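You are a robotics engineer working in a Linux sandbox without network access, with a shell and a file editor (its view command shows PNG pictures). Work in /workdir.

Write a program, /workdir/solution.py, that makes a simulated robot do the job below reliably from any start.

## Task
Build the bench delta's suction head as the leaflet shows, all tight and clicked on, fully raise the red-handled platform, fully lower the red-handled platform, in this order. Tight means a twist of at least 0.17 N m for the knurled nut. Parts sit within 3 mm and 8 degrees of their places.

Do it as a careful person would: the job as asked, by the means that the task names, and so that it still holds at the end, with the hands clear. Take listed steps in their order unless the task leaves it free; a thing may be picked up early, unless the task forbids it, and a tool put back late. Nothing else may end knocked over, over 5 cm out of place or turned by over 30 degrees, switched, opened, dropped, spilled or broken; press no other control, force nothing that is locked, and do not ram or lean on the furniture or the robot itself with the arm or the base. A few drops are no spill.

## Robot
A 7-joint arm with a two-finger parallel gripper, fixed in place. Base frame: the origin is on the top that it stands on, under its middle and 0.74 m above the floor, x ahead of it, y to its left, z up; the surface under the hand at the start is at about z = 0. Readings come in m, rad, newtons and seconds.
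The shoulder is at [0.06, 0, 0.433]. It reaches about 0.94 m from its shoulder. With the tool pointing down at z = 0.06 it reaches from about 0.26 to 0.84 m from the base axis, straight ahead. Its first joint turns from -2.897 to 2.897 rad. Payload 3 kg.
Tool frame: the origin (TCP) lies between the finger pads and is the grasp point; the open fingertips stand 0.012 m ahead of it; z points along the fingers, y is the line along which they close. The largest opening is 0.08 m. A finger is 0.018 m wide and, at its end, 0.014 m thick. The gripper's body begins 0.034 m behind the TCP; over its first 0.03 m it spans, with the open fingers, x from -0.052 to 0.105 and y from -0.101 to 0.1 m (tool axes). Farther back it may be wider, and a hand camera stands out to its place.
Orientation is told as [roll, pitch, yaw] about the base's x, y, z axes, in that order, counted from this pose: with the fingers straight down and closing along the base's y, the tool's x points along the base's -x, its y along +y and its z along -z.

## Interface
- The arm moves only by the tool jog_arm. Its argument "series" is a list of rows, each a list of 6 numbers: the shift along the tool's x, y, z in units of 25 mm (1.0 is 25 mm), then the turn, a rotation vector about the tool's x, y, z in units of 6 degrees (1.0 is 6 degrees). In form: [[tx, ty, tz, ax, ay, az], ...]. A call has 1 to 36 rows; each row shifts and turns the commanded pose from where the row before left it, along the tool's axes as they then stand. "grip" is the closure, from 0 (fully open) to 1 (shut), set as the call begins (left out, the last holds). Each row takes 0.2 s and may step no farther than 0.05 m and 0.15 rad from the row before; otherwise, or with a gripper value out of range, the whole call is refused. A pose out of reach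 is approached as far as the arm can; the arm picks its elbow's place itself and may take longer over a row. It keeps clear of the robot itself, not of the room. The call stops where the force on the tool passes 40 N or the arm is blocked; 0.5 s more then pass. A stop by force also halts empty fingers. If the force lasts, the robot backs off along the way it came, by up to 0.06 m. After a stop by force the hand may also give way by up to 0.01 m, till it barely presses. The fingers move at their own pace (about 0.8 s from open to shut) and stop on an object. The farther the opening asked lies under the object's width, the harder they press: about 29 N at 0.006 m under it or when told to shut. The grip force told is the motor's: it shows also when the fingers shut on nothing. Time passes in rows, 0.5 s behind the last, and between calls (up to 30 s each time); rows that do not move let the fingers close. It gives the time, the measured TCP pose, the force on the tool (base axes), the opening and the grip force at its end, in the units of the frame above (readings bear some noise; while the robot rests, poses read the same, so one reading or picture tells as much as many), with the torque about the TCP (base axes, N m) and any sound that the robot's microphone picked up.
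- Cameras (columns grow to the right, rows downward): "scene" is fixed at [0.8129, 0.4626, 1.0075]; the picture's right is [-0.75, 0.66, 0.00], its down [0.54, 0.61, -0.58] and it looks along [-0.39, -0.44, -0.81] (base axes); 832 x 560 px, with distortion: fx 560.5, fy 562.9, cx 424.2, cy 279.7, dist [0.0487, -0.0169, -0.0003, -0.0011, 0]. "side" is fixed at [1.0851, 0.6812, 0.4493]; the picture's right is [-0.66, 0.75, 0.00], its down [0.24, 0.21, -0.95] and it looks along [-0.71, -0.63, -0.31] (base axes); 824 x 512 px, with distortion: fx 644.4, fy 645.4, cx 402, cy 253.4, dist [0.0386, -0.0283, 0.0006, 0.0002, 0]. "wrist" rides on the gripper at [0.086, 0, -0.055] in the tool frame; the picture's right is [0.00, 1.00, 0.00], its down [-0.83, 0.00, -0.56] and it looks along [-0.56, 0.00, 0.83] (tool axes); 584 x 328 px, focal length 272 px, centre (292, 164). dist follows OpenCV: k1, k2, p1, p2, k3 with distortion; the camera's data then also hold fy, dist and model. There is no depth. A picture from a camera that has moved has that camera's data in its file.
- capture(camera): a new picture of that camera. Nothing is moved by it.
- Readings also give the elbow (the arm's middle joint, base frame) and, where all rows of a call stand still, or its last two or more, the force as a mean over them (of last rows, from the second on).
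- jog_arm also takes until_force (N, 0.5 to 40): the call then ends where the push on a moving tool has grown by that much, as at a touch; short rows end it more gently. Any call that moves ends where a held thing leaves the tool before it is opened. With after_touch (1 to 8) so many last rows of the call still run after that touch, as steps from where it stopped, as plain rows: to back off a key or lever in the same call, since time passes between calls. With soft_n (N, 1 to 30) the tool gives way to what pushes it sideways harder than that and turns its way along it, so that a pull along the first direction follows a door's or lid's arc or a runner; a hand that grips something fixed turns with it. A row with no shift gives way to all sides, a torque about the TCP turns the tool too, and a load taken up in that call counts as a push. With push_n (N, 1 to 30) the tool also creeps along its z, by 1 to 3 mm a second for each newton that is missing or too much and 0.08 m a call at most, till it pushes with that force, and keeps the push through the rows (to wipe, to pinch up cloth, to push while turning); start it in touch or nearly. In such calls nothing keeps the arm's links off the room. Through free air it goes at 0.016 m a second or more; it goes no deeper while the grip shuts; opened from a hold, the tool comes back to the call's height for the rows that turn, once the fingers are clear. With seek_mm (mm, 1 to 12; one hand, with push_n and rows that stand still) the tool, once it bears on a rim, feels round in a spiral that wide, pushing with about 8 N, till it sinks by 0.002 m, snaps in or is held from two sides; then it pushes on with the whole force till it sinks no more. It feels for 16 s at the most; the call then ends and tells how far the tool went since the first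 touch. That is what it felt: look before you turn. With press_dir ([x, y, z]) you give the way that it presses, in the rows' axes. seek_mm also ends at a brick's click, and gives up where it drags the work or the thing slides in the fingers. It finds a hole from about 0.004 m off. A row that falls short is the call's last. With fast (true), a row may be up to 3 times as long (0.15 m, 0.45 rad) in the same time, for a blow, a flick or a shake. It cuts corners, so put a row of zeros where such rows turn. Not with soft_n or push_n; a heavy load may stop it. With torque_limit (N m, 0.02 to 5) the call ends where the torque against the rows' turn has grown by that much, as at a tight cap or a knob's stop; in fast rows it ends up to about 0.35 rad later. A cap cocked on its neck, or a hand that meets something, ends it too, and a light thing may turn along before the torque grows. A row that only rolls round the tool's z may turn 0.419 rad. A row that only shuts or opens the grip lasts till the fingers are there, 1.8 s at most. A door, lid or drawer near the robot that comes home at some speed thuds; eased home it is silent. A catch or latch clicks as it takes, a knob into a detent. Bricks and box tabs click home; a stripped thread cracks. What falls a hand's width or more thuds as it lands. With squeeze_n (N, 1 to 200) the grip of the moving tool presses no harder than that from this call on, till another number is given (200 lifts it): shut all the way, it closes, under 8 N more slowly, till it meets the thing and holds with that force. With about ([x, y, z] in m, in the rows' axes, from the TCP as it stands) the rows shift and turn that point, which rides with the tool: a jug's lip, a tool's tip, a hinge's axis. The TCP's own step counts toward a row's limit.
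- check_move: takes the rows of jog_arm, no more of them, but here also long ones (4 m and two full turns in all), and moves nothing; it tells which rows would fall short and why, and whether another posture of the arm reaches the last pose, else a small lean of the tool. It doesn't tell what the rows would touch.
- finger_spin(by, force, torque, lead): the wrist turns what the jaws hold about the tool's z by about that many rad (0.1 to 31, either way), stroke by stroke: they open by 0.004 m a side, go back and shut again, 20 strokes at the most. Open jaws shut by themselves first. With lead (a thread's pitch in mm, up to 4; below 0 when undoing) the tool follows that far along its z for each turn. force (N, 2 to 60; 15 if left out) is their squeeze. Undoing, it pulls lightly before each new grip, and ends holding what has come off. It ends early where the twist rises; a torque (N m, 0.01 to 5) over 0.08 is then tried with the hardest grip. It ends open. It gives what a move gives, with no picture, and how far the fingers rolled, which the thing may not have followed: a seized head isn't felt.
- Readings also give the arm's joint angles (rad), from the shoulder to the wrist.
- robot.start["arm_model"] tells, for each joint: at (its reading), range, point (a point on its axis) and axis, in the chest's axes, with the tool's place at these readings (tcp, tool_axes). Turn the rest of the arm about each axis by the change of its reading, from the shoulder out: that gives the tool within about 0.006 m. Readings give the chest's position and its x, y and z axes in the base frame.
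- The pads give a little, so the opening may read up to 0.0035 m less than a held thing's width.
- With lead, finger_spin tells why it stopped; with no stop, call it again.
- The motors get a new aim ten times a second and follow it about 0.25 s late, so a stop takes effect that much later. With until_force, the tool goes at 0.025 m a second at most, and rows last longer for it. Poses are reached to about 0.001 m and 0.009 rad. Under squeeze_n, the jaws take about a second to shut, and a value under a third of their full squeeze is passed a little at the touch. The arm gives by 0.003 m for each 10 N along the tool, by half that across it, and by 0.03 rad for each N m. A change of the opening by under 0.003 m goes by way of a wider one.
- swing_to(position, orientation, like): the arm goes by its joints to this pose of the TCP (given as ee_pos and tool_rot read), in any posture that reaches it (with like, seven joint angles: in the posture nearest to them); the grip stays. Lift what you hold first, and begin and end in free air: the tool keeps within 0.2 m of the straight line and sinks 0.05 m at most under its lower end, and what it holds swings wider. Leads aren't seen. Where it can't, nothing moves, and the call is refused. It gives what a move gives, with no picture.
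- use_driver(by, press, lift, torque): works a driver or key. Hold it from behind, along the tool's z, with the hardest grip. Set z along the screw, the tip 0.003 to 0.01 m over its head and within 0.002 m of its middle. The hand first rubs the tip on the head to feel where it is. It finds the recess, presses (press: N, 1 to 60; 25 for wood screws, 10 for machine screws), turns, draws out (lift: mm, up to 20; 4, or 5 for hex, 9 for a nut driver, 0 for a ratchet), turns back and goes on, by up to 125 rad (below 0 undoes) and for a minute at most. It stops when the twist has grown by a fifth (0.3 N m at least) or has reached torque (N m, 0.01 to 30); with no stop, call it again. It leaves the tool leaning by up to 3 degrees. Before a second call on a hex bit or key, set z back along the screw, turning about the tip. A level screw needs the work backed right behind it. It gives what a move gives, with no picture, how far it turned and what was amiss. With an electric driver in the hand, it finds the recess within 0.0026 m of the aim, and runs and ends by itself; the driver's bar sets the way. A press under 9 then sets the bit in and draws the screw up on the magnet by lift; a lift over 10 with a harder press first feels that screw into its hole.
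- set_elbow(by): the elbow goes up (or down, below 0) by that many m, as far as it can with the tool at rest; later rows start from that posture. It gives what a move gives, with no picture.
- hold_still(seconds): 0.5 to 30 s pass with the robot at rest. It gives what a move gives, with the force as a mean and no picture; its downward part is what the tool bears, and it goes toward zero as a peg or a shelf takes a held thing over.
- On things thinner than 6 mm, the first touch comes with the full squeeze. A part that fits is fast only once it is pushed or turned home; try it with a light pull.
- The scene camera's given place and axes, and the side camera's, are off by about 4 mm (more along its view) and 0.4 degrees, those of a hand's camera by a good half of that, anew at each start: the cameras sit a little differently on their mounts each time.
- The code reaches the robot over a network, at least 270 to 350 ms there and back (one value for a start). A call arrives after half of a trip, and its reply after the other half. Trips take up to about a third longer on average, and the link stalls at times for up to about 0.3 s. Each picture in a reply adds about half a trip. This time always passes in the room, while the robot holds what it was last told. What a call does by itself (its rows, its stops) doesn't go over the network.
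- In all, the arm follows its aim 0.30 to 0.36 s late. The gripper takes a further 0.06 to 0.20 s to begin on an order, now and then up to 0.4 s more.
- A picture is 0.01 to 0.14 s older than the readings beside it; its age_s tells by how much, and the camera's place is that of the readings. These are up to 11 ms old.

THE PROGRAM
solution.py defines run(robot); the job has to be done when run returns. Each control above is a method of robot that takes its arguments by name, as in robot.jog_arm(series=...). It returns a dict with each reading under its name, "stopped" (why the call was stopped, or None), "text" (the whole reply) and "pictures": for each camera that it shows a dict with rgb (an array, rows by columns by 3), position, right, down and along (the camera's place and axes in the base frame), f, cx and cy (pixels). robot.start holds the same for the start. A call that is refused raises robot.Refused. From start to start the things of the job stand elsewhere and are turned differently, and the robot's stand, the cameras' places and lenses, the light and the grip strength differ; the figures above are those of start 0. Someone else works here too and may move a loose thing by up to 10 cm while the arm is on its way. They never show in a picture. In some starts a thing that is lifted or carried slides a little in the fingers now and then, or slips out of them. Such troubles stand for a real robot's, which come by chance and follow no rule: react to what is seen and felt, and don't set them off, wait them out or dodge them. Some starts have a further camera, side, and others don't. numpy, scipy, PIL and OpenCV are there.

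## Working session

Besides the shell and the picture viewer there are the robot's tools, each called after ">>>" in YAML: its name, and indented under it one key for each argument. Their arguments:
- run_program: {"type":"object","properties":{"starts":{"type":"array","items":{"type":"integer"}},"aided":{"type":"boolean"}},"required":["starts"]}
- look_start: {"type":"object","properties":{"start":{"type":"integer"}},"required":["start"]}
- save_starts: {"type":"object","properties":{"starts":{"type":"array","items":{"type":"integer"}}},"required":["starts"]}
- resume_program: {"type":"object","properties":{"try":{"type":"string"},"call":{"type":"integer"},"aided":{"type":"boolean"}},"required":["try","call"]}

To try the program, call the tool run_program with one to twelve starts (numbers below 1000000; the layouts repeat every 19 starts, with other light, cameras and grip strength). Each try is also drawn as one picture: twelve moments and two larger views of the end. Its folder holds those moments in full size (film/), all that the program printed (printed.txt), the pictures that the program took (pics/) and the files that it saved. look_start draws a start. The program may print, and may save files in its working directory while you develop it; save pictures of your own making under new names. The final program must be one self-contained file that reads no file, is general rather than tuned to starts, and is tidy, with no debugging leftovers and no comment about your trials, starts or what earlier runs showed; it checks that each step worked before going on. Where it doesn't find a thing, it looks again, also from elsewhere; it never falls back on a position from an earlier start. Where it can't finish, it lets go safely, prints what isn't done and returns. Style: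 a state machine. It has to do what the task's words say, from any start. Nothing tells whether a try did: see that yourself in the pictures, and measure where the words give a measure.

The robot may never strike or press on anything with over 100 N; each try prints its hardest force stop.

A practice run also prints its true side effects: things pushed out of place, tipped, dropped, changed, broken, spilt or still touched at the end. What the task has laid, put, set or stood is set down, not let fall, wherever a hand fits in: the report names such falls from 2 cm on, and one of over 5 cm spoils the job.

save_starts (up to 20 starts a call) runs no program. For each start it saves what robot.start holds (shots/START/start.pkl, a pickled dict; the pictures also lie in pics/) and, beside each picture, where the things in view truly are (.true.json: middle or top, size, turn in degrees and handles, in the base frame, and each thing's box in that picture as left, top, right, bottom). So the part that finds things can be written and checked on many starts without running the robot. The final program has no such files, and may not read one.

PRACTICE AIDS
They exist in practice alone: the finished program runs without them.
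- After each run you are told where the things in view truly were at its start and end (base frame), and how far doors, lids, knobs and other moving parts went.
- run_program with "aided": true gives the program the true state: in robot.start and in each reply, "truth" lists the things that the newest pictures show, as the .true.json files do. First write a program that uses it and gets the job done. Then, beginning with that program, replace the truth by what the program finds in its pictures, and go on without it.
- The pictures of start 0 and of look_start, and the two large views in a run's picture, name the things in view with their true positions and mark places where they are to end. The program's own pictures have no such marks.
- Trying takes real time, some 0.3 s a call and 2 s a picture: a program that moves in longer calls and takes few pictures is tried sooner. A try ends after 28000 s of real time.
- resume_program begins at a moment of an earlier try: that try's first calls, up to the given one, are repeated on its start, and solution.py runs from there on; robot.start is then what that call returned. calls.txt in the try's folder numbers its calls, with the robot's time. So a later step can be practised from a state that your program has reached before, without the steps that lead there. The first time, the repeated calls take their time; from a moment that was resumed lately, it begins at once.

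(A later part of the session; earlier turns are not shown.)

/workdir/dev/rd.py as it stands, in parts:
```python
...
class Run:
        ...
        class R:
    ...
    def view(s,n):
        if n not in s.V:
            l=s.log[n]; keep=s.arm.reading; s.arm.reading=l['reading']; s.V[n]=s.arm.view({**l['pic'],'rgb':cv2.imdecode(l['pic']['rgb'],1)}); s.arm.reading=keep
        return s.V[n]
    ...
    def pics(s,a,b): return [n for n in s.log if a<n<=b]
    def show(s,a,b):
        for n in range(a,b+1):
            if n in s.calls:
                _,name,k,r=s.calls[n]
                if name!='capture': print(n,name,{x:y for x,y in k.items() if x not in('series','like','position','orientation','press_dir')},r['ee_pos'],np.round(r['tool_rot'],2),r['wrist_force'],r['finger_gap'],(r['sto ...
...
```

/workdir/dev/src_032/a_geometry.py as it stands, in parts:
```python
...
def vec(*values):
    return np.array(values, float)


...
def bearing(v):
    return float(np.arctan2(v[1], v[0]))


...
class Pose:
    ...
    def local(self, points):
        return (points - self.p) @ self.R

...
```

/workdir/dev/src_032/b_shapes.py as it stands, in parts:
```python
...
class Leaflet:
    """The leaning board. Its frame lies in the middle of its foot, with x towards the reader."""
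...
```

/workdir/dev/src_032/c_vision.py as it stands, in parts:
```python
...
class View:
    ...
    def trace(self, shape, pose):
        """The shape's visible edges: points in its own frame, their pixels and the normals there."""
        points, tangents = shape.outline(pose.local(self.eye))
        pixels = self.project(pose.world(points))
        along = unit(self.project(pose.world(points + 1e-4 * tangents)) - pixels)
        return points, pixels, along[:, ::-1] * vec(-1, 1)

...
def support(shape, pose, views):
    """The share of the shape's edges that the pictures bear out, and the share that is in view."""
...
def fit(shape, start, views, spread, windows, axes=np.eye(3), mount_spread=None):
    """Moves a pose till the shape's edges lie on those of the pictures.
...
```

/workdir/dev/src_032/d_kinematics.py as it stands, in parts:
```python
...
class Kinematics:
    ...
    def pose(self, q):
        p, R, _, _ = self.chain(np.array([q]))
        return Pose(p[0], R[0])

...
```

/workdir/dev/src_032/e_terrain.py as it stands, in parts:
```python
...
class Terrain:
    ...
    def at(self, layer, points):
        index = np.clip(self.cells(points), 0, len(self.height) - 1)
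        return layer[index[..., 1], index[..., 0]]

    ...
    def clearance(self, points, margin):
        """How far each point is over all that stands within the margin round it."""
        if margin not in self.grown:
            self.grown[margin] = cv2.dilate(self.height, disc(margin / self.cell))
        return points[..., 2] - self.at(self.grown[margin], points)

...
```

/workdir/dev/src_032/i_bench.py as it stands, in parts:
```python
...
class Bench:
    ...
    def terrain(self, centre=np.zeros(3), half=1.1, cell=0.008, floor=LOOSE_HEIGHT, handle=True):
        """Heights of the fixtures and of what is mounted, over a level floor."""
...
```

View /workdir/v/a.png

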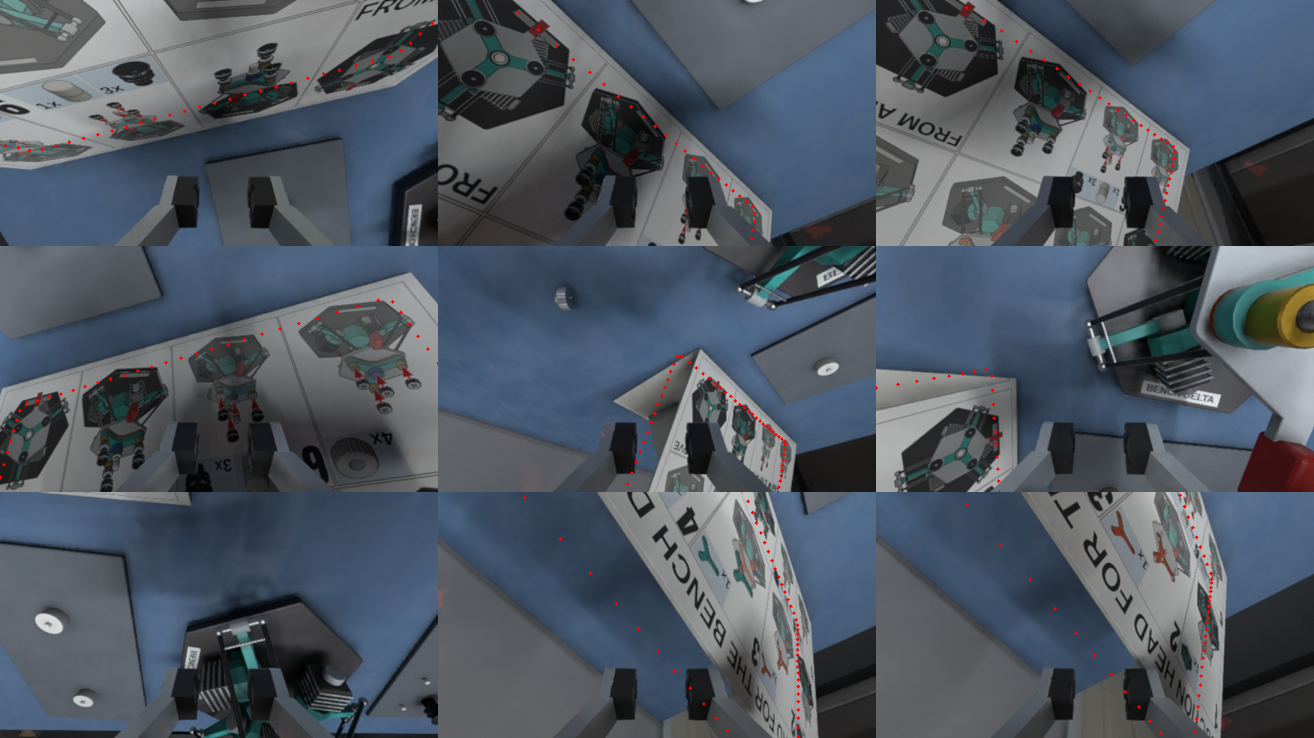

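```bash
cd /workdir/dev; sed -n '/^class Leaflet/,/^class\|^SHAPES/p' ../src/b_shapes.py; cat > t83.py <<'EOF'
from rd import *
r=Run('032_start177'); b=r.bench; L=Leaflet()
V=r.fixed[:1]+b.overviews
for n in list(r.log)[:200]:
    v=r.view(n); s=support(L,b.leaflet,[v])
    if s[1]>0.3:
        p=fit(L,b.leaflet,[v],vec(.03,.03,0,0,0,.2),(30,20,14,10,7,4,2)); print(n,np.round(s,2),np.round(support(L,p,[v]),2),b.leaflet.local(p.p)[:2],round(np.degrees(bearing(b.leaflet.R.T@p.R[:,0])),1))
I=[]
for v in (V+V)[:6]:
    im=np.uint8(v.rgb[...,::-1]).copy()
    for p in v.trace(L,b.leaflet)[1]: cv2.circle(im,tuple(int(x) for x in p),2,(0,0,255),-1)
    I.append(cv2.resize(im,(438,246)))
cv2.imwrite('/workdir/v/a.png',np.vstack([np.hstack(I[i:i+3]) for i in (0,3)]))
import glob
for d in sorted(glob.glob('/workdir/runs/0[23][25679]_start*/data.pkl'),key=lambda d:int(d.split('/')[3].split('start')[1])%19):
    name=d.split('/')[3]
    if int(name[:3])>=25 and int(name.split('start')[1])%19 in (6,18):
        D=pickle.load(open(d,'rb')); print(name,D['leaflet'][0],round(np.degrees(bearing(D['leaflet'][1][:,0])),1))
EOF
python t83.py
```

```text
class Leaflet:
    """The leaning board. Its frame lies in the middle of its foot, with x towards the reader."""

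    WIDTH, LENGTH, LEAN, BASE = 0.42, 0.297, np.radians(30), 0.2

    def face(self, across, along):
        """Points of the board, by shares of its half width and of its length."""
        across, along = np.broadcast_arrays(across, along)
        return np.stack([-along * self.LENGTH * np.sin(self.LEAN), across * self.WIDTH / 2,
                         along * self.LENGTH * np.cos(self.LEAN)], axis=-1).reshape(-1, 3)

    def outline(self, eye):
        corners = self.face(vec(-1, 1, 1, -1), vec(0, 0, 1, 1))
        return joined([segment(corners[k - 1], corners[k], 24) for k in range(4)])


SHAPES = {
5 [0.36 0.59] [0.36 0.57] [-0.007   0.0073] 3.8
7 [0.54 0.31] [0.61 0.29] [-0.0075 -0.014 ] 1.0
11 [0.51 0.52] [0.63 0.49] [-0.0155 -0.0012] -2.0
21 [0.32 0.52] [0.75 0.51] [-0.0067 -0.006 ] 1.9
23 [0.19 0.32] [0.75 0.3 ] [-0.0052 -0.0036] 0.5
100 [0.29 0.33] [0.79 0.33] [-0.0066 -0.005 ] 0.5
224 [0.28 0.32] [0.69 0.31] [-0.0061 -0.0044] 0.5
244 [0.17 0.32] [0.75 0.3 ] [-0.0054 -0.0037] 0.5
250 [0.31 0.32] [0.4  0.33] [-0.0163 -0.0074] -3.4
258 [0.33 0.49] [0.78 0.48] [-0.0085 -0.0052] 0.6
260 [0.3  0.33] [0.8  0.32] [-0.0055 -0.0031] 0.5
262 [0.21 0.41] [0.97 0.4 ] [-0.0031 -0.0062] 0.6
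269 [0.22 0.34] [0.55 0.34] [ 0.0011 -0.0024] 0.4
358 [0.27 0.32] [0.69 0.31] [-0.0062 -0.0055] 0.5
438 [0.49 0.53] [0.9  0.51] [ 0.0014 -0.0131] 0.9
440 [0.43 0.34] [0.66 0.34] [ 0.0021 -0.0028] 0.5
476 [0.45 0.68] [0.77 0.69] [ 0.0001 -0.0048] 1.2
487 [0.34 0.54] [0.83 0.54] [ 0.0008 -0.0025] 0.4
492 [0.29 0.44] [0.84 0.44] [ 0.0021 -0.0115] 0.2
497 [0.14 0.53] [0.42 0.59] [0.0171 0.0422] 9.1
511 [0.49 0.45] [0.54 0.53] [-0.0005 -0.0466] -0.6
516 [0.28 0.55] [0.75 0.61] [-0.0086  0.0064] 0.5
520 [0.21 0.52] [0.63 0.57] [ 0.0254 -0.0129] 6.8
530 [0.25 0.4 ] [0.86 0.39] [ 0.0013 -0.0081] 0.3
533 [0.31 0.35] [0.96 0.39] [-0.0079 -0.015 ] 0.6
538 [0.29 0.45] [0.87 0.45] [ 0.0015 -0.0089] 0.5
543 [0.39 0.4 ] [1.   0.42] [-0.0067 -0.0179] 0.6
548 [0.36 0.45] [0.91 0.45] [ 0.0014 -0.0098] 0.5
550 [0.25 0.4 ] [0.88 0.4 ] [ 0.0013 -0.0092] 0.3
553 [0.29 0.4 ] [1.   0.42] [-0.0079 -0.0174] 0.5
556 [0.46 0.46] [0.84 0.47] [ 0.0013 -0.0106] 0.5
558 [0.57 0.59] [0.91 0.58] [ 0.0007 -0.003 ] 0.7
564 [0.46 0.55] [0.79 0.56] [ 0.0013 -0.0019] 0.8
567 [0.08 0.36] [0.94 0.39] [-0.0081  0.0052] 0.5
569 [0.46 0.42] [0.8  0.43] [ 0.0022 -0.003 ] 0.6
577 [0.47 0.47] [0.92 0.46] [-0.0135 -0.0006] -3.4
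589 [0.42 0.43] [0.58 0.47] [-0.0017 -0.0404] -0.6
591 [0.7  0.57] [0.71 0.55] [-0.0061 -0.0195] 1.1
594 [0.69 0.61] [0.92 0.61] [0.0065 0.0003] 2.8
597 [0.3  0.44] [0.66 0.46] [-0.0012 -0.0393] -1.0
600 [0.09 0.64] [0.59 0.61] [ 0.0375 -0.1134] 0.8
603 [0.09 0.35] [0.17 0.28] [-0.0053  0.0392] 7.2
609 [0.25 0.3 ] [0.56 0.34] [-0.0052 -0.0065] -11.3
627 [0.19 0.34] [0.5  0.33] [-0.0058 -0.0421] -2.3
638 [0.39 0.43] [0.44 0.42] [ 0.0058 -0.0499] -4.9
640 [0.17 0.36] [0.26 0.39] [-0.017  -0.0119] 4.9
643 [0.18 0.32] [0.42 0.31] [ 0.0203 -0.0091] 0.2
645 [0.15 0.3 ] [0.4  0.31] [ 0.0036 -0.03  ] -2.2
652 [0.11 0.33] [0.69 0.33] [ 0.0235 -0.0155] -1.6
659 [0.17 0.34] [0.22 0.33] [0.0099 0.0057] 3.5
666 [0.23 0.31] [0.26 0.32] [-0.0001  0.0024] 4.2
669 [0.16 0.31] [0.21 0.31] [0.0028 0.0161] 0.6
671 [0.29 0.31] [0.26 0.31] [0.0009 0.0121] 3.9
673 [0.27 0.41] [0.62 0.4 ] [ 0.0173 -0.0009] 1.9
677 [0.18 0.4 ] [0.49 0.42] [ 0.011  -0.0162] -1.2
683 [0.16 0.46] [0.39 0.45] [ 0.007 -0.007] 0.2
686 [0.26 0.38] [0.3  0.36] [0.0097 0.0127] 3.0
026_start120 [0.73   0.1283 0.    ] 88.0
029_start120 [0.73   0.1283 0.    ] 88.1
029_start139 [0.7311 0.1278 0.    ] 87.5
027_start139 [0.7302 0.1304 0.    ] 88.3
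029_start158 [0.7325 0.1268 0.    ] 87.8
027_start120 [0.73  0.128 0.   ] 88.0
032_start177 [0.728  0.1286 0.    ] 87.6
032_start151 [ 0.1556 -0.4442  0.    ] 7.8
026_start132 [ 0.1576 -0.4454  0.    ] 7.2
027_start132 [ 0.1575 -0.4454  0.    ] 7.2
```

View /workdir/v/a.png

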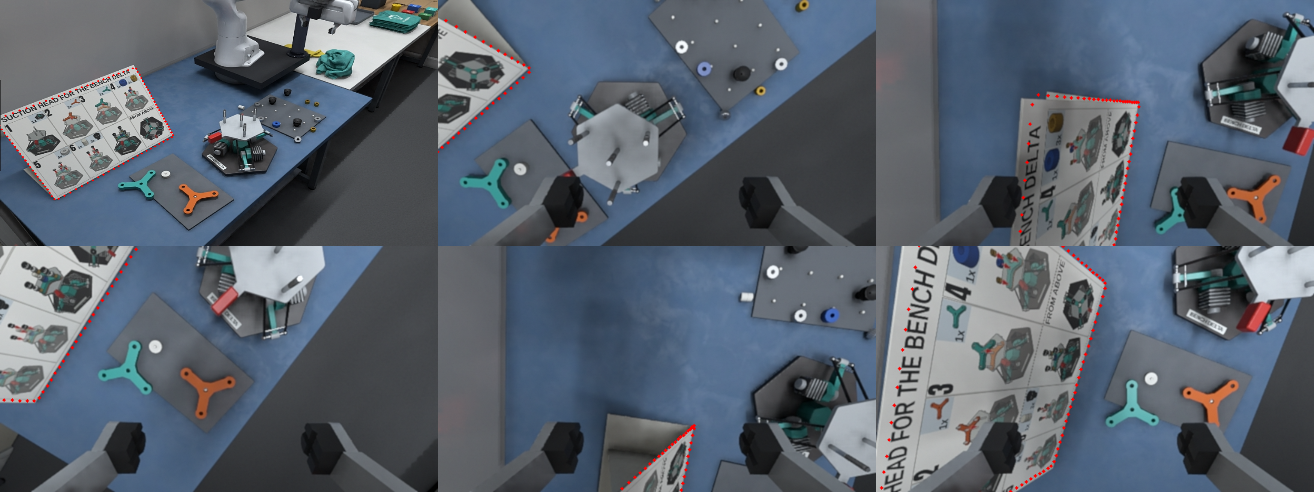

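```bash
cd /workdir/dev; cat ../src/e_terrain.py; grep -n "BODY\|def finger_points" -A6 ../src/b_shapes.py ../src/c_vision.py | head -40; cat > t84.py <<'EOF'
from rd import *
r=Run('032_start177'); b=r.bench; L=Leaflet(); T=b.terrain()
r.show(586,610)
for n in range(586,610):
    if r.calls.get(n,[0,0])[1]!='swing_to': continue
    q0=np.array(r.calls[max(k for k in r.calls if k<n)][3]['joint angles']); q1=np.array(r.calls[n][2]['like']); qe=np.array(r.calls[n][3]['joint angles'])
    r.at(n); P=np.linspace(q0,qe,12); print(n,'dq',np.abs(q1-qe).max().round(2),np.round(r.arm.clearance(P,T,0.016),3),b.leaflet.local(r.arm.pose.p), 'refused before' if n-1 not in r.calls else '')
P=r.pics(586,612)[:9]; print(P)
I=[]
for n in P:
    v=r.view(n); im=np.uint8(v.rgb[...,::-1]).copy()
    for p in v.trace(Leaflet(),b.leaflet)[1]: cv2.circle(im,tuple(int(x) for x in p),2,(0,0,255),-1)
    I.append(cv2.resize(im,None,fx=.75,fy=.75))
cv2.imwrite('/workdir/v/a.png',np.vstack([np.hstack(I[i:i+3]) for i in (0,3,6)]))
EOF
python t84.py
```

```text
from d_kinematics import *  #dev

# ------------------------------------------------------------------ clearance

HAND_FITTINGS = ((-0.04, -0.048), (-0.054, -0.048), (-0.054, -0.07), (-0.054, -0.092),      # x and z of their edges
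                 (0.05, -0.08), (0.074, -0.064), (0.086, -0.057), (0.098, -0.051), (0.111, -0.072))


def box_points(x, y, z, spacing):
    """A grid of points that fills a box."""
    sides = [np.linspace(low, high, int(np.ceil((high - low) / spacing - 1e-6)) + 1) for low, high in (x, y, z)]
    return np.stack(np.meshgrid(*sides), axis=-1).reshape(-1, 3)


def finger_points(gap, spacing=0.0046):
    g = gap / 2
    one = np.vstack([box_points((-0.009, 0.009), (g, g + 0.014), (-0.010, 0.012), spacing),
                     box_points((-0.011, 0.011), (g + 0.006, g + 0.022), (-0.022, -0.022), spacing)])
    return np.vstack([one, one * vec(1, -1, 1)])


def body_points(spacing):
    return np.vstack([box_points((-0.022, 0.022), (-0.101, 0.101), (-0.034, -0.034), spacing),
                      box_points((-0.028, 0.028), (-0.101, 0.101), (-0.065, -0.065), 2 * spacing),
                      box_points((-0.032, 0.032), (-0.101, 0.101), (-0.1, -0.1), 2 * spacing),
                      ring(0.05, -0.14, 12)[0], ring(0.05, -0.2, 12)[0]]
                     + [box_points((x, x), (-0.018, 0.018), (z, z), spacing) for x, z in HAND_FITTINGS])


BODY_FINE, BODY_COARSE = body_points(0.012), body_points(0.026)


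class Terrain:
    """How high things stand within a square of the table, on a grid."""

    def __init__(self, centre, half, cell):
        self.corner, self.cell = centre[:2] - half, cell
        self.height = np.zeros((int(2 * half / cell),) * 2, np.float32)
        self.grown = {}

    def grid(self, z=0.0):
        steps = np.arange(len(self.height)) * self.cell
        x, y = np.meshgrid(self.corner[0] + steps, self.corner[1] + steps)
        return np.dstack([x, y, np.full_like(x, z)])

    def cells(self, points):
        return np.round((points[..., :2] - self.corner) / self.cell).astype(np.int32)

    def at(self, layer, points):
        index = np.clip(self.cells(points), 0, len(self.height) - 1)
        return layer[index[..., 1], index[..., 0]]

    def footprint(self, points):
        layer = np.zeros(self.height.shape, np.uint8)
        return cv2.fillConvexPoly(layer, cv2.convexHull(self.cells(points)), 1) > 0

    def add(self, points):
        """Enters something that fills the outline of these points, up to the highest of them."""
        np.maximum(self.height, points[:, 2].max(), out=self.height, where=self.footprint(points))

    def clearance(self, points, margin):
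        """How far each point is over all that stands within the margin round it."""
        if margin not in self.grown:
            self.grown[margin] = cv2.dilate(self.height, disc(margin / self.cell))
        return points[..., 2] - self.at(self.grown[margin], points)

    def lack(self, tool, gaps, margin=0.002):
        """How much higher the hand must be to stay clear of everything, at each of these openings."""
        fingers = min(self.clearance(tool.world(finger_points(gap)), margin).min() for gap in gaps)
        body = self.clearance(tool.world(BODY_FINE), 2 * margin + 0.002).min()
        return float(max(0.0, 0.001 - fingers, 0.002 - body))


def disc(radius):
    return cv2.getStructuringElement(cv2.MORPH_ELLIPSE, (2 * int(round(radius)) + 1,) * 2)
587 swing_to {} [0.6227, -0.0157, 0.3298] [-0.    0.08 -0.65] [-0.4, -0.1, 0.4] 0.0243  
588 swing_to {} [0.6227, -0.0157, 0.2818] [-0.    0.08 -0.65] [-0.3, -0.7, 0.7] 0.0243  
590 swing_to {} [0.4389, -0.0446, 0.282] [ 0.    0.08 -0.78] [0.1, 0.5, -0.2] 0.0243  
592 swing_to {} [0.4222, 0.0459, 0.2662] [ 0.39 -0.31 -0.41] [-0.1, 0.7, 0.8] 0.0243  
593 swing_to {} [0.3392, -0.0617, 0.2747] [ 0.   -0.32 -0.22] [-0.6, 0.0, -0.3] 0.0243  
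595 swing_to {} [0.3913, 0.3645, 0.2433] [ 0.42 -0.4   0.5 ] [0.4, 0.0, 0.0] 0.0243  
596 swing_to {} [0.6737, -0.0593, 0.282] [ 0.    0.09 -0.7 ] [1.1, -0.6, 1.0] 0.0243  
598 swing_to {} [0.5134, 0.118, 0.2648] [-0.11 -0.49  0.4 ] [0.4, 0.2, 0.8] 0.0243  
599 swing_to {} [0.393, -0.0684, 0.2741] [-0.   -0.32 -0.2 ] [-0.2, 0.1, -0.1] 0.0243  
601 swing_to {} [0.6328, 0.1221, 0.3074] [ 0.64 -0.3  -0.75] [0.5, 0.2, 0.3] 0.0243  
602 swing_to {} [0.7442, -0.0338, 0.2817] [ 0.    0.09 -1.23] [-0.3, 0.3, -0.5] 0.0243  
604 swing_to {} [0.3337, 0.3651, 0.25] [-0.    0.38  0.4 ] [-0.5, 0.4, -0.2] 0.0243  
605 swing_to {} [0.3339, 0.3651, 0.1839] [-0.    0.39  0.4 ] [0.2, 0.2, 0.7] 0.0243  
607 swing_to {} [0.3341, 0.3653, 0.3299] [0.   0.38 0.4 ] [0.1, -0.5, -0.4] 0.0243  
608 swing_to {} [0.5407, 0.1647, 0.1449] [0.   0.38 0.84] [-0.7, 0.3, -0.2] 0.0243  
610 swing_to {} [0.5408, 0.1648, 0.1499] [0.   0.38 0.84] [0.9, -0.6, 0.4] 0.0243  
587 dq 0.02 [0.03  0.059 0.085 0.11  0.134 0.156 0.096 0.038 0.033 0.026 0.044 0.06 ] [-0.1485  0.0992  0.3298] 
588 dq 0.0 [0.06  0.056 0.051 0.047 0.042 0.038 0.034 0.029 0.025 0.02  0.016 0.012] [-0.1485  0.0992  0.2818] 
590 dq 0.02 [0.012 0.014 0.017 0.018 0.02  0.02  0.02  0.02  0.019 0.017 0.015 0.057] [-0.1851  0.2816  0.282 ] 
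592 dq 0.01 [0.057 0.061 0.065 0.065 0.065 0.066 0.073 0.074 0.081 0.21  0.206 0.201] [-0.0953  0.3021  0.2662] 
593 dq 0.09 [0.201 0.206 0.211 0.214 0.217 0.219 0.22  0.22  0.22  0.22  0.219 0.219] [-0.2063  0.3805  0.2747] 
595 dq 0.05 [0.219 0.221 0.222 0.223 0.222 0.22  0.072 0.141 0.17  0.116 0.043 0.03 ] [0.2217 0.3462 0.2433] 
596 dq 0.0 [0.03  0.038 0.04  0.094 0.114 0.184 0.184 0.115 0.046 0.03  0.007 0.011] [-0.19    0.0464  0.282 ] 
598 dq 0.08 [0.011 0.008 0.006 0.027 0.021 0.017 0.015 0.015 0.017 0.021 0.028 0.037] [-0.0195  0.2139  0.2648] 
599 dq 0.13 [0.037 0.045 0.015 0.02  0.021 0.028 0.037 0.107 0.201 0.199 0.195 0.188] [-0.2107  0.3265  0.2741] 
601 dq 0.06 [0.188 0.197 0.099 0.026 0.027 0.031 0.035 0.036 0.033 0.027 0.02  0.025] [-0.0104  0.0948  0.3074] 
602 dq 0.01 [0.025 0.048 0.055 0.056 0.056 0.056 0.031 0.033 0.036 0.012 0.011 0.012] [-0.1616 -0.023   0.2817] 
604 dq 0.01 [0.012 0.009 0.052 0.102 0.151 0.211 0.143 0.123 0.048 0.045 0.042 0.079] [0.2199 0.4038 0.25  ] 
605 dq 0.03 [0.079 0.073 0.067 0.061 0.055 0.049 0.043 0.037 0.031 0.025 0.019 0.013] [0.2199 0.4036 0.1839] 
607 dq 0.02 [0.013 0.025 0.038 0.051 0.064 0.078 0.091 0.104 0.118 0.131 0.145 0.158] [0.2201 0.4034 0.3299] 
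608 dq 0.01 [0.158 0.142 0.088 0.092 0.076 0.059 0.022 0.042 0.024 0.007 0.066 0.056] [0.0283 0.1886 0.1449] 
[589, 591, 594, 597, 600, 603, 606, 609]Traceback (most recent call last):
  File "/workdir/dev/t84.py", line 14, in <module>
    cv2.imwrite('/workdir/v/a.png',np.vstack([np.hstack(I[i:i+3]) for i in (0,3,6)]))
                                   ~~~~~~~~~^^^^^^^^^^^^^^^^^^^^^^^^^^^^^^^^^^^^^^^^
    return _nx.concatenate(arrs, 0, dtype=dtype, casting=casting)
           ~~~~~~~~~~~~~~~^^^^^^^^^^^^^^^^^^^^^^^^^^^^^^^^^^^^^^^
ValueError: all the input array dimensions except for the concatenation axis must match exactly, but along dimension 1, the array at index 0 has size 1314 and the array at index 2 has size 876
```

View /workdir/v/a.png

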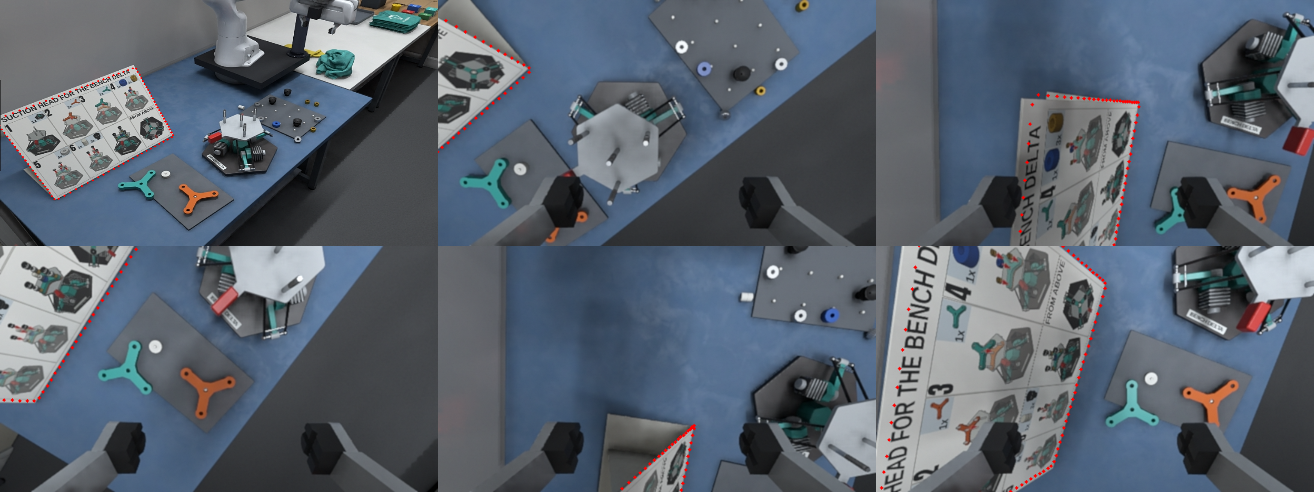

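```bash
cd /workdir/dev; ls ../shots | head -50 | tr '\n' ' '; ls ../shots/6/ ../shots/6/pics; python - <<'EOF'
import json,glob
f=glob.glob('/workdir/shots/6/pics/*scene*.true.json')[0]; print(open(f).read()[:600])
EOF
cat common.py | head -30
cd ..; python - <<'EOF'
import re,glob,numpy as np
P=[];H=[];A=[]
for f in sorted(glob.glob('runs/0[23][25679]_start*/log.txt')):
    if int(f[5:8])<29: continue
    t=open(f).read()
    for m in re.finditer(r'^platform \[(\S+) +(\S+) *\] \[array\(\[(.*?)\]\), array\(\[(.*?)\]\)',t,re.M):
        a,b=float(m[1]),float(m[2]); d=eval(m[4])
        P.append(a)
        if b>a or a<0.58: print(f[5:17],'platform',a,b,d)
print(len(P),np.percentile(P,[1,5,50]))
for f in sorted(glob.glob('runs/0[23][25679]_start*/log.txt')):
    if int(f[5:8])<25: continue
    L=[l for l in open(f).read().splitlines() if 'REFUSED' not in l]
    for i,l in enumerate(L):
        m=re.match(r'in hand \[(\S+) +(\S+) *\] (.*)',l)
        if m and L[i-1].startswith('>> MOUNT'):
            a,b=float(m[1]),float(m[2]); H.append(a)
            if b>a or a<.4: 
                nxt=[x for x in L[i+1:i+9] if x.startswith('  mount')]; end=[x for x in L[i+1:i+12] if x.startswith('>>') or x.startswith('MOUNT:')][0]
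                print(f[5:17],L[i-1][10:26],a,b,m[3][-42:],'|',nxt[0][8:48] if nxt else '','|',nxt[-1][8:48] if nxt else '',end[:20])
        m=re.match(r'  mount sunk \S+ of \S+ aside \[(.*?)\]',l)
        if m and L[i+1].startswith('>> CHECK'): A.append(np.hypot(*map(float,m[1].split())))
print(len(H),np.sort(A)[-12:])
EOF
```

```text
0 1 10 11 12 13 14 15 16 17 18 19 2 20 21 22 23 24 25 26 27 28 29 3 30 31 32 33 34 35 36 37 4 5 6 7 8 9 ../shots/6/:
pics
start.pkl

../shots/6/pics:
000_scene.json
000_scene.png
000_scene.true.json
000_side.json
000_side.png
000_side.true.json
000_wrist.json
000_wrist.png
000_wrist.true.json
{"time_s": 0.0, "things": [{"name": "bench delta", "centre": [0.45, 0.366, 0.035], "size": [0.242, 0.211, 0.069], "yaw": 79.0, "tilt": 0, "foot_top_z": [0.0, 0.069], "box": [334, 268, 457, 365]}, {"name": "star gasket", "centre": [0.692, 0.396, 0.023], "size": [0.113, 0.102, 0.005], "yaw": 174.0, "tilt": 0, "foot_top_z": [0.02, 0.025], "box": [257, 230, 317, 272]}, {"name": "star manifold", "centre": [0.763, 0.246, 0.014], "size": [0.113, 0.102, 0.012], "yaw": -133.0, "tilt": 0, "foot_top_z": [0.008, 0.02], "box": [300, 175, 357, 212]}, {"name": "brass filter", "centre": [0.036, 0.359, 0.007],
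import sys,pickle,json,glob,time; sys.path.insert(0,'/workdir/dev')
from viz import *
np.set_printoptions(precision=3,suppress=True,linewidth=170)
def start(s): return pickle.load(open(f'/workdir/shots/{s}/start.pkl','rb'))
def truth(s):
    T={}
    for f in glob.glob(f'/workdir/shots/{s}/pics/*.true.json')+glob.glob(f'/workdir/shots/{s}/*.true.json'):
        j=json.load(open(f)); j=j if isinstance(j,list) else j.get('things',j)
        for t in j: T[(t['name'],tuple(t['centre']))]=t
    return list(T.values())
def true_platform(T):
    d=[t for t in T if 'delta' in t['name']][0]
    return Pose([*d['centre'][:2],0.138],turn_z(np.radians(d['yaw']-90)))
029_start142 platform 0.18 0.16 (-4.0, 3.5, 6.5)
029_start153 platform 0.25 0.68 (-1.6, -2.8, 1.5)
032_start148 platform 0.16 0.31 (7.5, -4.8, -0.0)
032_start151 platform 0.33 0.43 (-0.2, -8.2, -0.4)
032_start151 platform 0.27 0.66 (0.4, 8.3, 0.4)
032_start177 platform 0.54 0.46 (0.2, -0.1, 0.4)
371 [0.312 0.65  0.77 ]
025_start114 ('cup', 0)] t 16 0.52 0.54 ), 0.4), (array([-0.2,  0.5, -0.3]), 1.7)] | sunk 10.1 of 9.0 aside [ 0.7 -1.3] True  | sunk 10.1 of 9.0 aside [ 0.7 -1.3] True  >> CHECK [('cup', 0)
025_start117 ('filter', 2)] t 0.79 0.84 ), 0.5), (array([ 0.6,  0.1, -0.6]), 2.4)] | sunk 40.3 of 41.0 aside [0.9 0.4] False  | sunk 40.3 of 41.0 aside [0.9 0.4] False  >> CHECK [('filter',
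025_start118 ('muffler', 3)]  0.46 0.56 ), 0.0), (array([ 0.4,  0.1, -0.3]), 3.3)] | sunk 8.9 of 9.0 aside [-0.2 -0.4] True [ | sunk 8.9 of 9.0 aside [-0.2 -0.4] True [ >> CHECK [('muffler'
025_start122 ('cup', 1)] t 15 0.69 0.7 ), 0.4), (array([ 0.4, -0.1, -1. ]), 2.1)] | sunk 1.8 of 9.0 aside [ 0.5 -0.1] False  | sunk 8.8 of 9.0 aside [-0.9 -0. ] True [ >> CHECK [('cup', 1)
025_start124 ('cup', 0)] t 14 0.66 0.69 ), 0.4), (array([ 0.5, -0. , -0.8]), 2.7)] | sunk 8.8 of 9.0 aside [0.1 0.2] True [0. | sunk 8.8 of 9.0 aside [0.1 0.2] True [0. >> CHECK [('cup', 0)
025_start130 ('gasket', 3)] t 0.5 0.57 .2]), 1.1), (array([0.1, 0.2, 0.8]), 1.9)] | sunk 56.8 of 43.3 aside [ 0.8 -0.5] Fals | sunk 56.8 of 43.3 aside [ 0.8 -0.5] Fals >> CHECK [('gasket',
025_start130 ('filter', 0)] t 0.78 0.79 ), 0.2), (array([ 0. ,  0.1, -1. ]), 2.1)] | sunk 40.4 of 40.3 aside [0.5 0.1] False  | sunk 40.4 of 40.3 aside [0.5 0.1] False  >> CHECK [('filter',
026_start120 ('muffler', 3)]  0.3 0.25 , 0.0), (array([-0.5,  0. ,  0.8]), 14.1)] | sunk 10.0 of 9.0 aside [0.5 0.5] True [2 | sunk 10.0 of 9.0 aside [0.5 0.5] True [2 >> CHECK [('muffler'
026_start121 ('nut', 0)] t 68 0.68 0.74 ), 0.4), (array([-0.3,  0.1, -0.8]), 2.8)] | sunk 18.9 of 20.0 aside [-0.3  0.1] Fals | sunk 18.9 of 20.0 aside [-0.3  0.1] Fals >> CHECK [('nut', 0)
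026_start123 ('cup', 0)] t 15 0.49 0.52 ), 0.4), (array([ 0.2,  0.3, -1.1]), 2.1)] | sunk 9.7 of 9.0 aside [-0.  -1.5] True [ | sunk 9.7 of 9.0 aside [-0.  -1.5] True [ >> CHECK [('cup', 0)
026_start125 ('cup', 0)] t 15 0.21 0.65 ), 0.1), (array([-0.3, -0.2, -3.1]), 3.5)] | sunk 9.8 of 9.0 aside [-0.4  1.1] True [ | sunk 9.8 of 9.0 aside [-0.4  1.1] True [ >> CHECK [('cup', 0)
026_start126 ('muffler', 3)]  0.6 0.62 ), 0.1), (array([-0.2, -0. ,  0.1]), 2.8)] | sunk 8.6 of 9.0 aside [-0.3  0.2] True [ | sunk 8.6 of 9.0 aside [-0.3  0.2] True [ >> CHECK [('muffler'
026_start128 ('muffler', 3)]  0.46 0.58 ), 0.1), (array([ 0.3,  0.2, -0.8]), 2.9)] | sunk 8.7 of 9.0 aside [-0.3  0.6] True [ | sunk 8.7 of 9.0 aside [-0.3  0.6] True [ >> CHECK [('muffler'
026_start128 ('cup', 2)] t 18 0.73 0.74 ), 0.5), (array([ 0.4,  0.1, -0.9]), 2.2)] | sunk 8.5 of 9.0 aside [-0.6 -0. ] True [ | sunk 8.5 of 9.0 aside [-0.6 -0. ] True [ >> CHECK [('cup', 2)
026_start129 ('manifold', 3)] 0.38 0.31 .2]), 0.3), (array([0.4, 0.7, 0.2]), 0.7)] | sunk 0.2 of 49.2 aside [-0.3  0.1] False | sunk 53.8 of 49.2 aside [-1.3 -1.1] Fals >> CHECK [('manifold
026_start129 ('cup', 1)] t 15 0.3 0.37 ), 0.1), (array([ 0.1,  0.6, -1.9]), 3.0)] | sunk -0.5 of 9.0 aside [-0.4 -0.9] False | sunk 10.0 of 9.0 aside [-1.  -0.9] True  >> CHECK [('cup', 1)
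026_start131 ('filter', 1)] t 0.82 0.83 ), 0.2), (array([ 0.1, -0.1,  0.1]), 2.3)] | sunk 40.3 of 41.0 aside [ 0.2 -0.3] Fals | sunk 40.3 of 41.0 aside [ 0.2 -0.3] Fals >> CHECK [('filter',
027_start116 ('muffler', 3)]  0.37 0.38 ), 0.0), (array([-0.8, -0. , -0.1]), 7.1)] | sunk 10.1 of 9.0 aside [-0.6  0.2] False | sunk 10.2 of 9.0 aside [-1.   0.3] False MOUNT: the muffler d
027_start119 ('filter', 2)] t 0.85 0.86 ), 0.5), (array([ 0.3,  0. , -0.4]), 2.0)] | sunk 40.1 of 41.0 aside [ 0.7 -0.1] Fals | sunk 40.1 of 41.0 aside [ 0.7 -0.1] Fals >> CHECK [('filter',
027_start119 ('nut', 3)] t 57 0.6 0.71 ), 0.3), (array([ 0.4, -0. , -0.3]), 4.2)] | sunk 18.8 of 20.0 aside [-0.6 -0.2] Fals | sunk 18.8 of 20.0 aside [-0.6 -0.2] Fals >> CHECK [('nut', 3)
027_start119 ('nut', 0)] t 82 0.58 0.64 .6]), 0.3), (array([0.6, 0.1, 0.9]), 2.7)] | sunk 20.1 of 20.0 aside [0.9 1. ] False  | sunk 20.1 of 20.0 aside [0.9 1. ] False  >> CHECK [('nut', 0)
027_start133 ('filter', 2)] t 0.76 0.78 ), 0.2), (array([ 0.4,  0.1, -0.5]), 2.6)] | sunk 40.6 of 41.0 aside [-0.1 -0.3] Fals | sunk 40.6 of 41.0 aside [-0.1 -0.3] Fals >> CHECK [('filter',
027_start134 ('filter', 0)] t 0.82 0.83 ), 0.4), (array([ 0.7, -0.1, -0.4]), 2.3)] | sunk 40.1 of 40.9 aside [-0.1 -0.2] Fals | sunk 40.1 of 40.9 aside [-0.1 -0.2] Fals >> CHECK [('filter',
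027_start138 ('cup', 1)] t 18 0.67 0.7 ), 0.3), (array([ 0.4, -0.1, -1.2]), 2.7)] | sunk 8.7 of 9.0 aside [-0.3  0.3] True [ | sunk 8.7 of 9.0 aside [-0.3  0.3] True [ >> CHECK [('cup', 1)
027_start139 ('manifold', 3)] 0.51 0.66 ), 2.1), (array([-0.6, -0.2,  2. ]), 2.6)] | sunk 50.6 of 49.4 aside [0.1 0.3] False  | sunk 50.6 of 49.4 aside [0.1 0.3] False  >> CHECK [('manifold
027_start139 ('nut', 2)] t 14 0.15 0.6 1]), 0.1), (array([0.7, 0. , 4.4]), 15.9)] |  |  MOUNT: the platform 
029_start120 ('muffler', 3)]  0.34 0.33 ), 0.0), (array([ 0.1, -0.1, -0.2]), 7.1)] | sunk 9.0 of 9.0 aside [0.3 0.5] True [-0 | sunk 9.0 of 9.0 aside [0.3 0.5] True [-0 >> CHECK [('muffler'
029_start120 ('cup', 0)] t 18 0.46 0.49 ), 0.2), (array([-0.1, -0.7, -1.4]), 0.7)] | sunk 9.1 of 9.0 aside [-0.2  0.3] True [ | sunk 9.1 of 9.0 aside [-0.2  0.3] True [ >> CHECK [('cup', 0)
029_start134 ('muffler', 3)]  0.58 0.6 ), 0.1), (array([ 0.4, -0.1, -0. ]), 2.4)] | sunk 8.5 of 9.0 aside [-0.1  0.3] True [ | sunk 8.5 of 9.0 aside [-0.1  0.3] True [ >> CHECK [('muffler'
029_start139 ('nut', 2)] t 12 0.26 0.66 .9]), 0.0), (array([0.4, 0.1, 2.8]), 0.7)] | sunk 19.6 of 20.0 aside [-0.   0.2] Fals | sunk 19.6 of 20.0 aside [-0.   0.2] Fals >> CHECK [('nut', 2)
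029_start139 ('muffler', 3)]  0.34 0.3 ), 0.0), (array([ 0.1, -0. , -0.7]), 7.1)] | sunk 9.2 of 9.0 aside [0.3 0.9] True [1. | sunk 9.2 of 9.0 aside [0.3 0.9] True [1. >> CHECK [('muffler'
029_start141 ('muffler', 3)]  0.35 0.38 ), 0.0), (array([ 0.4,  0. , -1.1]), 6.3)] | sunk 10.3 of 9.0 aside [ 0.2 -0.6] False | sunk 9.9 of 9.0 aside [0.  0.4] True [-0 >> CHECK [('muffler'
029_start141 ('cup', 1)] t 16 0.66 0.69 ), 0.3), (array([ 0.4, -0.2, -1.6]), 2.8)] | sunk 8.9 of 9.0 aside [0.1 0.7] True [0. | sunk 8.9 of 9.0 aside [0.1 0.7] True [0. >> CHECK [('cup', 1)
029_start142 ('cup', 1)] t 18 0.19 0.37 , 0.0), (array([ 1.7, -0.1,  7.5]), 23.1)] |  |  MOUNT: the platform 
029_start143 ('muffler', 3)]  0.33 0.47 ), 0.0), (array([ 0.2, -0. , -2.3]), 5.8)] | sunk 10.6 of 9.0 aside [ 0.2 -0.6] False | sunk 10.6 of 9.0 aside [ 0.7 -0. ] True  >> CHECK [('muffler'
029_start144 ('muffler', 3)]  0.39 0.35 ), 0.1), (array([-0.2,  0. , -0.2]), 7.9)] | sunk 8.2 of 9.0 aside [-0.  -0.2] True [ | sunk 8.2 of 9.0 aside [-0.  -0.2] True [ >> CHECK [('muffler'
029_start146 ('cup', 1)] t 16 0.62 0.64 ), 0.1), (array([ 0.2, -0.2, -1.7]), 2.6)] | sunk 9.0 of 9.0 aside [0.  0.3] True [-1 | sunk 9.0 of 9.0 aside [0.  0.3] True [-1 >> CHECK [('cup', 1)
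029_start153 ('muffler', 3)]  0.44 0.5 ), 0.0), (array([ 0.5,  0. , -1.8]), 5.4)] | sunk 10.0 of 9.0 aside [ 0.8 -0.5] False | sunk 9.2 of 9.0 aside [ 0.8 -0.4] True [ >> CHECK [('muffler'
032_start148 ('filter', 2)] t 0.27 0.58 , 0.0), (array([-4.5,  0. ,  2.2]), 24.5)] | sunk 1.2 of 41.0 aside [ 1.1 -0.7] False | sunk 43.3 of 41.0 aside [ 1.1 -0.7] Fals >> CHECK [('filter',
032_start148 ('cup', 0)] t 15 0.15 0.24 ), 0.1), (array([-0. ,  0.1, 10.2]), 0.6)] | sunk -5.0 of 9.0 aside [ 0.5 -0.2] False | sunk -5.0 of 9.0 aside [ 0.5 -0.3] False MOUNT: the cup did n
032_start148 ('cup', 0)] t 15 0.25 0.41 , 0.1), (array([ 0.9, -0. , 10.9]), 23.1)] |  |  MOUNT: the platform 
032_start149 ('filter', 0)] t 0.78 0.82 ), 0.3), (array([ 0.1, -0.1, -0.8]), 2.6)] | sunk 40.1 of 40.1 aside [1.1 0.1] False  | sunk 40.1 of 40.1 aside [1.1 0.1] False  >> CHECK [('filter',
032_start149 ('filter', 2)] t 0.82 0.83 ), 0.3), (array([ 0.4, -0. , -0.4]), 1.5)] | sunk 40.0 of 41.0 aside [0.3 0.1] False  | sunk 40.0 of 41.0 aside [0.3 0.1] False  >> CHECK [('filter',
032_start150 ('nut', 2)] t 11 0.6 0.74 ), 0.2), (array([ 0.5,  0.1, -1. ]), 3.8)] | sunk 19.1 of 20.0 aside [-0.4  0.6] Fals | sunk 19.1 of 20.0 aside [-0.4  0.6] Fals >> CHECK [('nut', 2)
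032_start151 ('nut', 3)] t 38 0.17 0.69 .6]), 0.1), (array([0.4, 0.1, 3.4]), 1.5)] | sunk 19.5 of 20.0 aside [-0.5  0.1] Fals | sunk 19.5 of 20.0 aside [-0.5  0.1] Fals >> CHECK [('nut', 3)
032_start151 ('nut', 1)] t 10 0.45 0.46 , 0.1), (array([ 2.5, -0. ,  1.2]), 19.5)] | sunk 1.3 of 20.0 aside [-0.1  0.6] False | sunk 11.1 of 20.0 aside [0.  2.1] False  MOUNT: the nut did n
032_start151 ('nut', 1)] t 10 0.29 0.48 , 0.1), (array([-2.6,  0. , -0.2]), 11.8)] | sunk 0.1 of 20.0 aside [-0.4  0.2] False | sunk 27.7 of 20.0 aside [-3.7 -8.7] Fals >> CHECK [('nut', 1)
032_start152 ('filter', 0)] t 0.25 0.77 .5]), 0.1), (array([0. , 0.1, 1.8]), 2.0)] | sunk 40.2 of 41.0 aside [0.  0.4] False  | sunk 40.2 of 41.0 aside [0.  0.4] False  >> CHECK [('filter',
032_start152 ('cup', 2)] t 16 0.75 0.76 ), 0.4), (array([ 0.6,  0.1, -2.1]), 2.3)] | sunk 8.6 of 9.0 aside [-0.7  0.5] True [ | sunk 8.6 of 9.0 aside [-0.7  0.5] True [ >> CHECK [('cup', 2)
032_start155 ('cup', 0)] t 15 0.72 0.73 ), 0.3), (array([ 0.7,  0. , -1.1]), 1.7)] | sunk 8.6 of 9.0 aside [-0.2 -0. ] True [ | sunk 8.6 of 9.0 aside [-0.2 -0. ] True [ >> CHECK [('cup', 0)
032_start161 ('manifold', 3)] 0.18 0.69 ), 0.8), (array([-0.2, -0.2,  2.6]), 3.8)] | sunk 53.1 of 48.1 aside [0.6 0.3] False  | sunk 53.1 of 48.1 aside [0.6 0.3] False  >> CHECK [('manifold
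032_start161 ('nut', 3)] t 45 0.71 0.72 ), 0.2), (array([ 0.8, -0.2, -1. ]), 2.1)] | sunk 18.9 of 20.0 aside [0.2 0.7] False  | sunk 18.9 of 20.0 aside [0.2 0.7] False  >> CHECK [('nut', 3)
032_start161 ('muffler', 3)]  0.49 0.53 ), 0.0), (array([ 0.8, -0.2, -0.7]), 3.2)] | sunk 8.5 of 9.0 aside [-0.  0.] True [2. | sunk 8.5 of 9.0 aside [-0.  0.] True [2. >> CHECK [('muffler'
032_start177 ('gasket', 3)] t 0.38 0.32 ), 0.9), (array([-0.8, -0.2,  1. ]), 1.0)] | sunk 57.6 of 44.3 aside [-0.3  0.6] Fals | sunk 57.6 of 44.3 aside [-0.3  0.6] Fals >> CHECK [('gasket',
032_start177 ('muffler', 3)]  0.38 0.32 ), 0.0), (array([-0.1, -0. , -0.6]), 6.3)] | sunk 8.1 of 9.0 aside [-0.2  0.5] True [ | sunk 8.1 of 9.0 aside [-0.2  0.5] True [ >> CHECK [('muffler'
032_start177 ('cup', 0)] t 39 0.4 0.61 ), 0.4), (array([-0.5, -0. , -1.5]), 0.9)] | sunk 2.4 of 9.0 aside [-0.4  0.6] False  | sunk 8.9 of 9.0 aside [-1.3  0.1] True [ >> CHECK [('cup', 0)
722 [1.40356688 1.42126704 1.45602198 1.47648231 1.47648231 1.5
 1.50332964 1.70293864 1.80277564 3.00832179 9.45409964 9.7867257 ]
```

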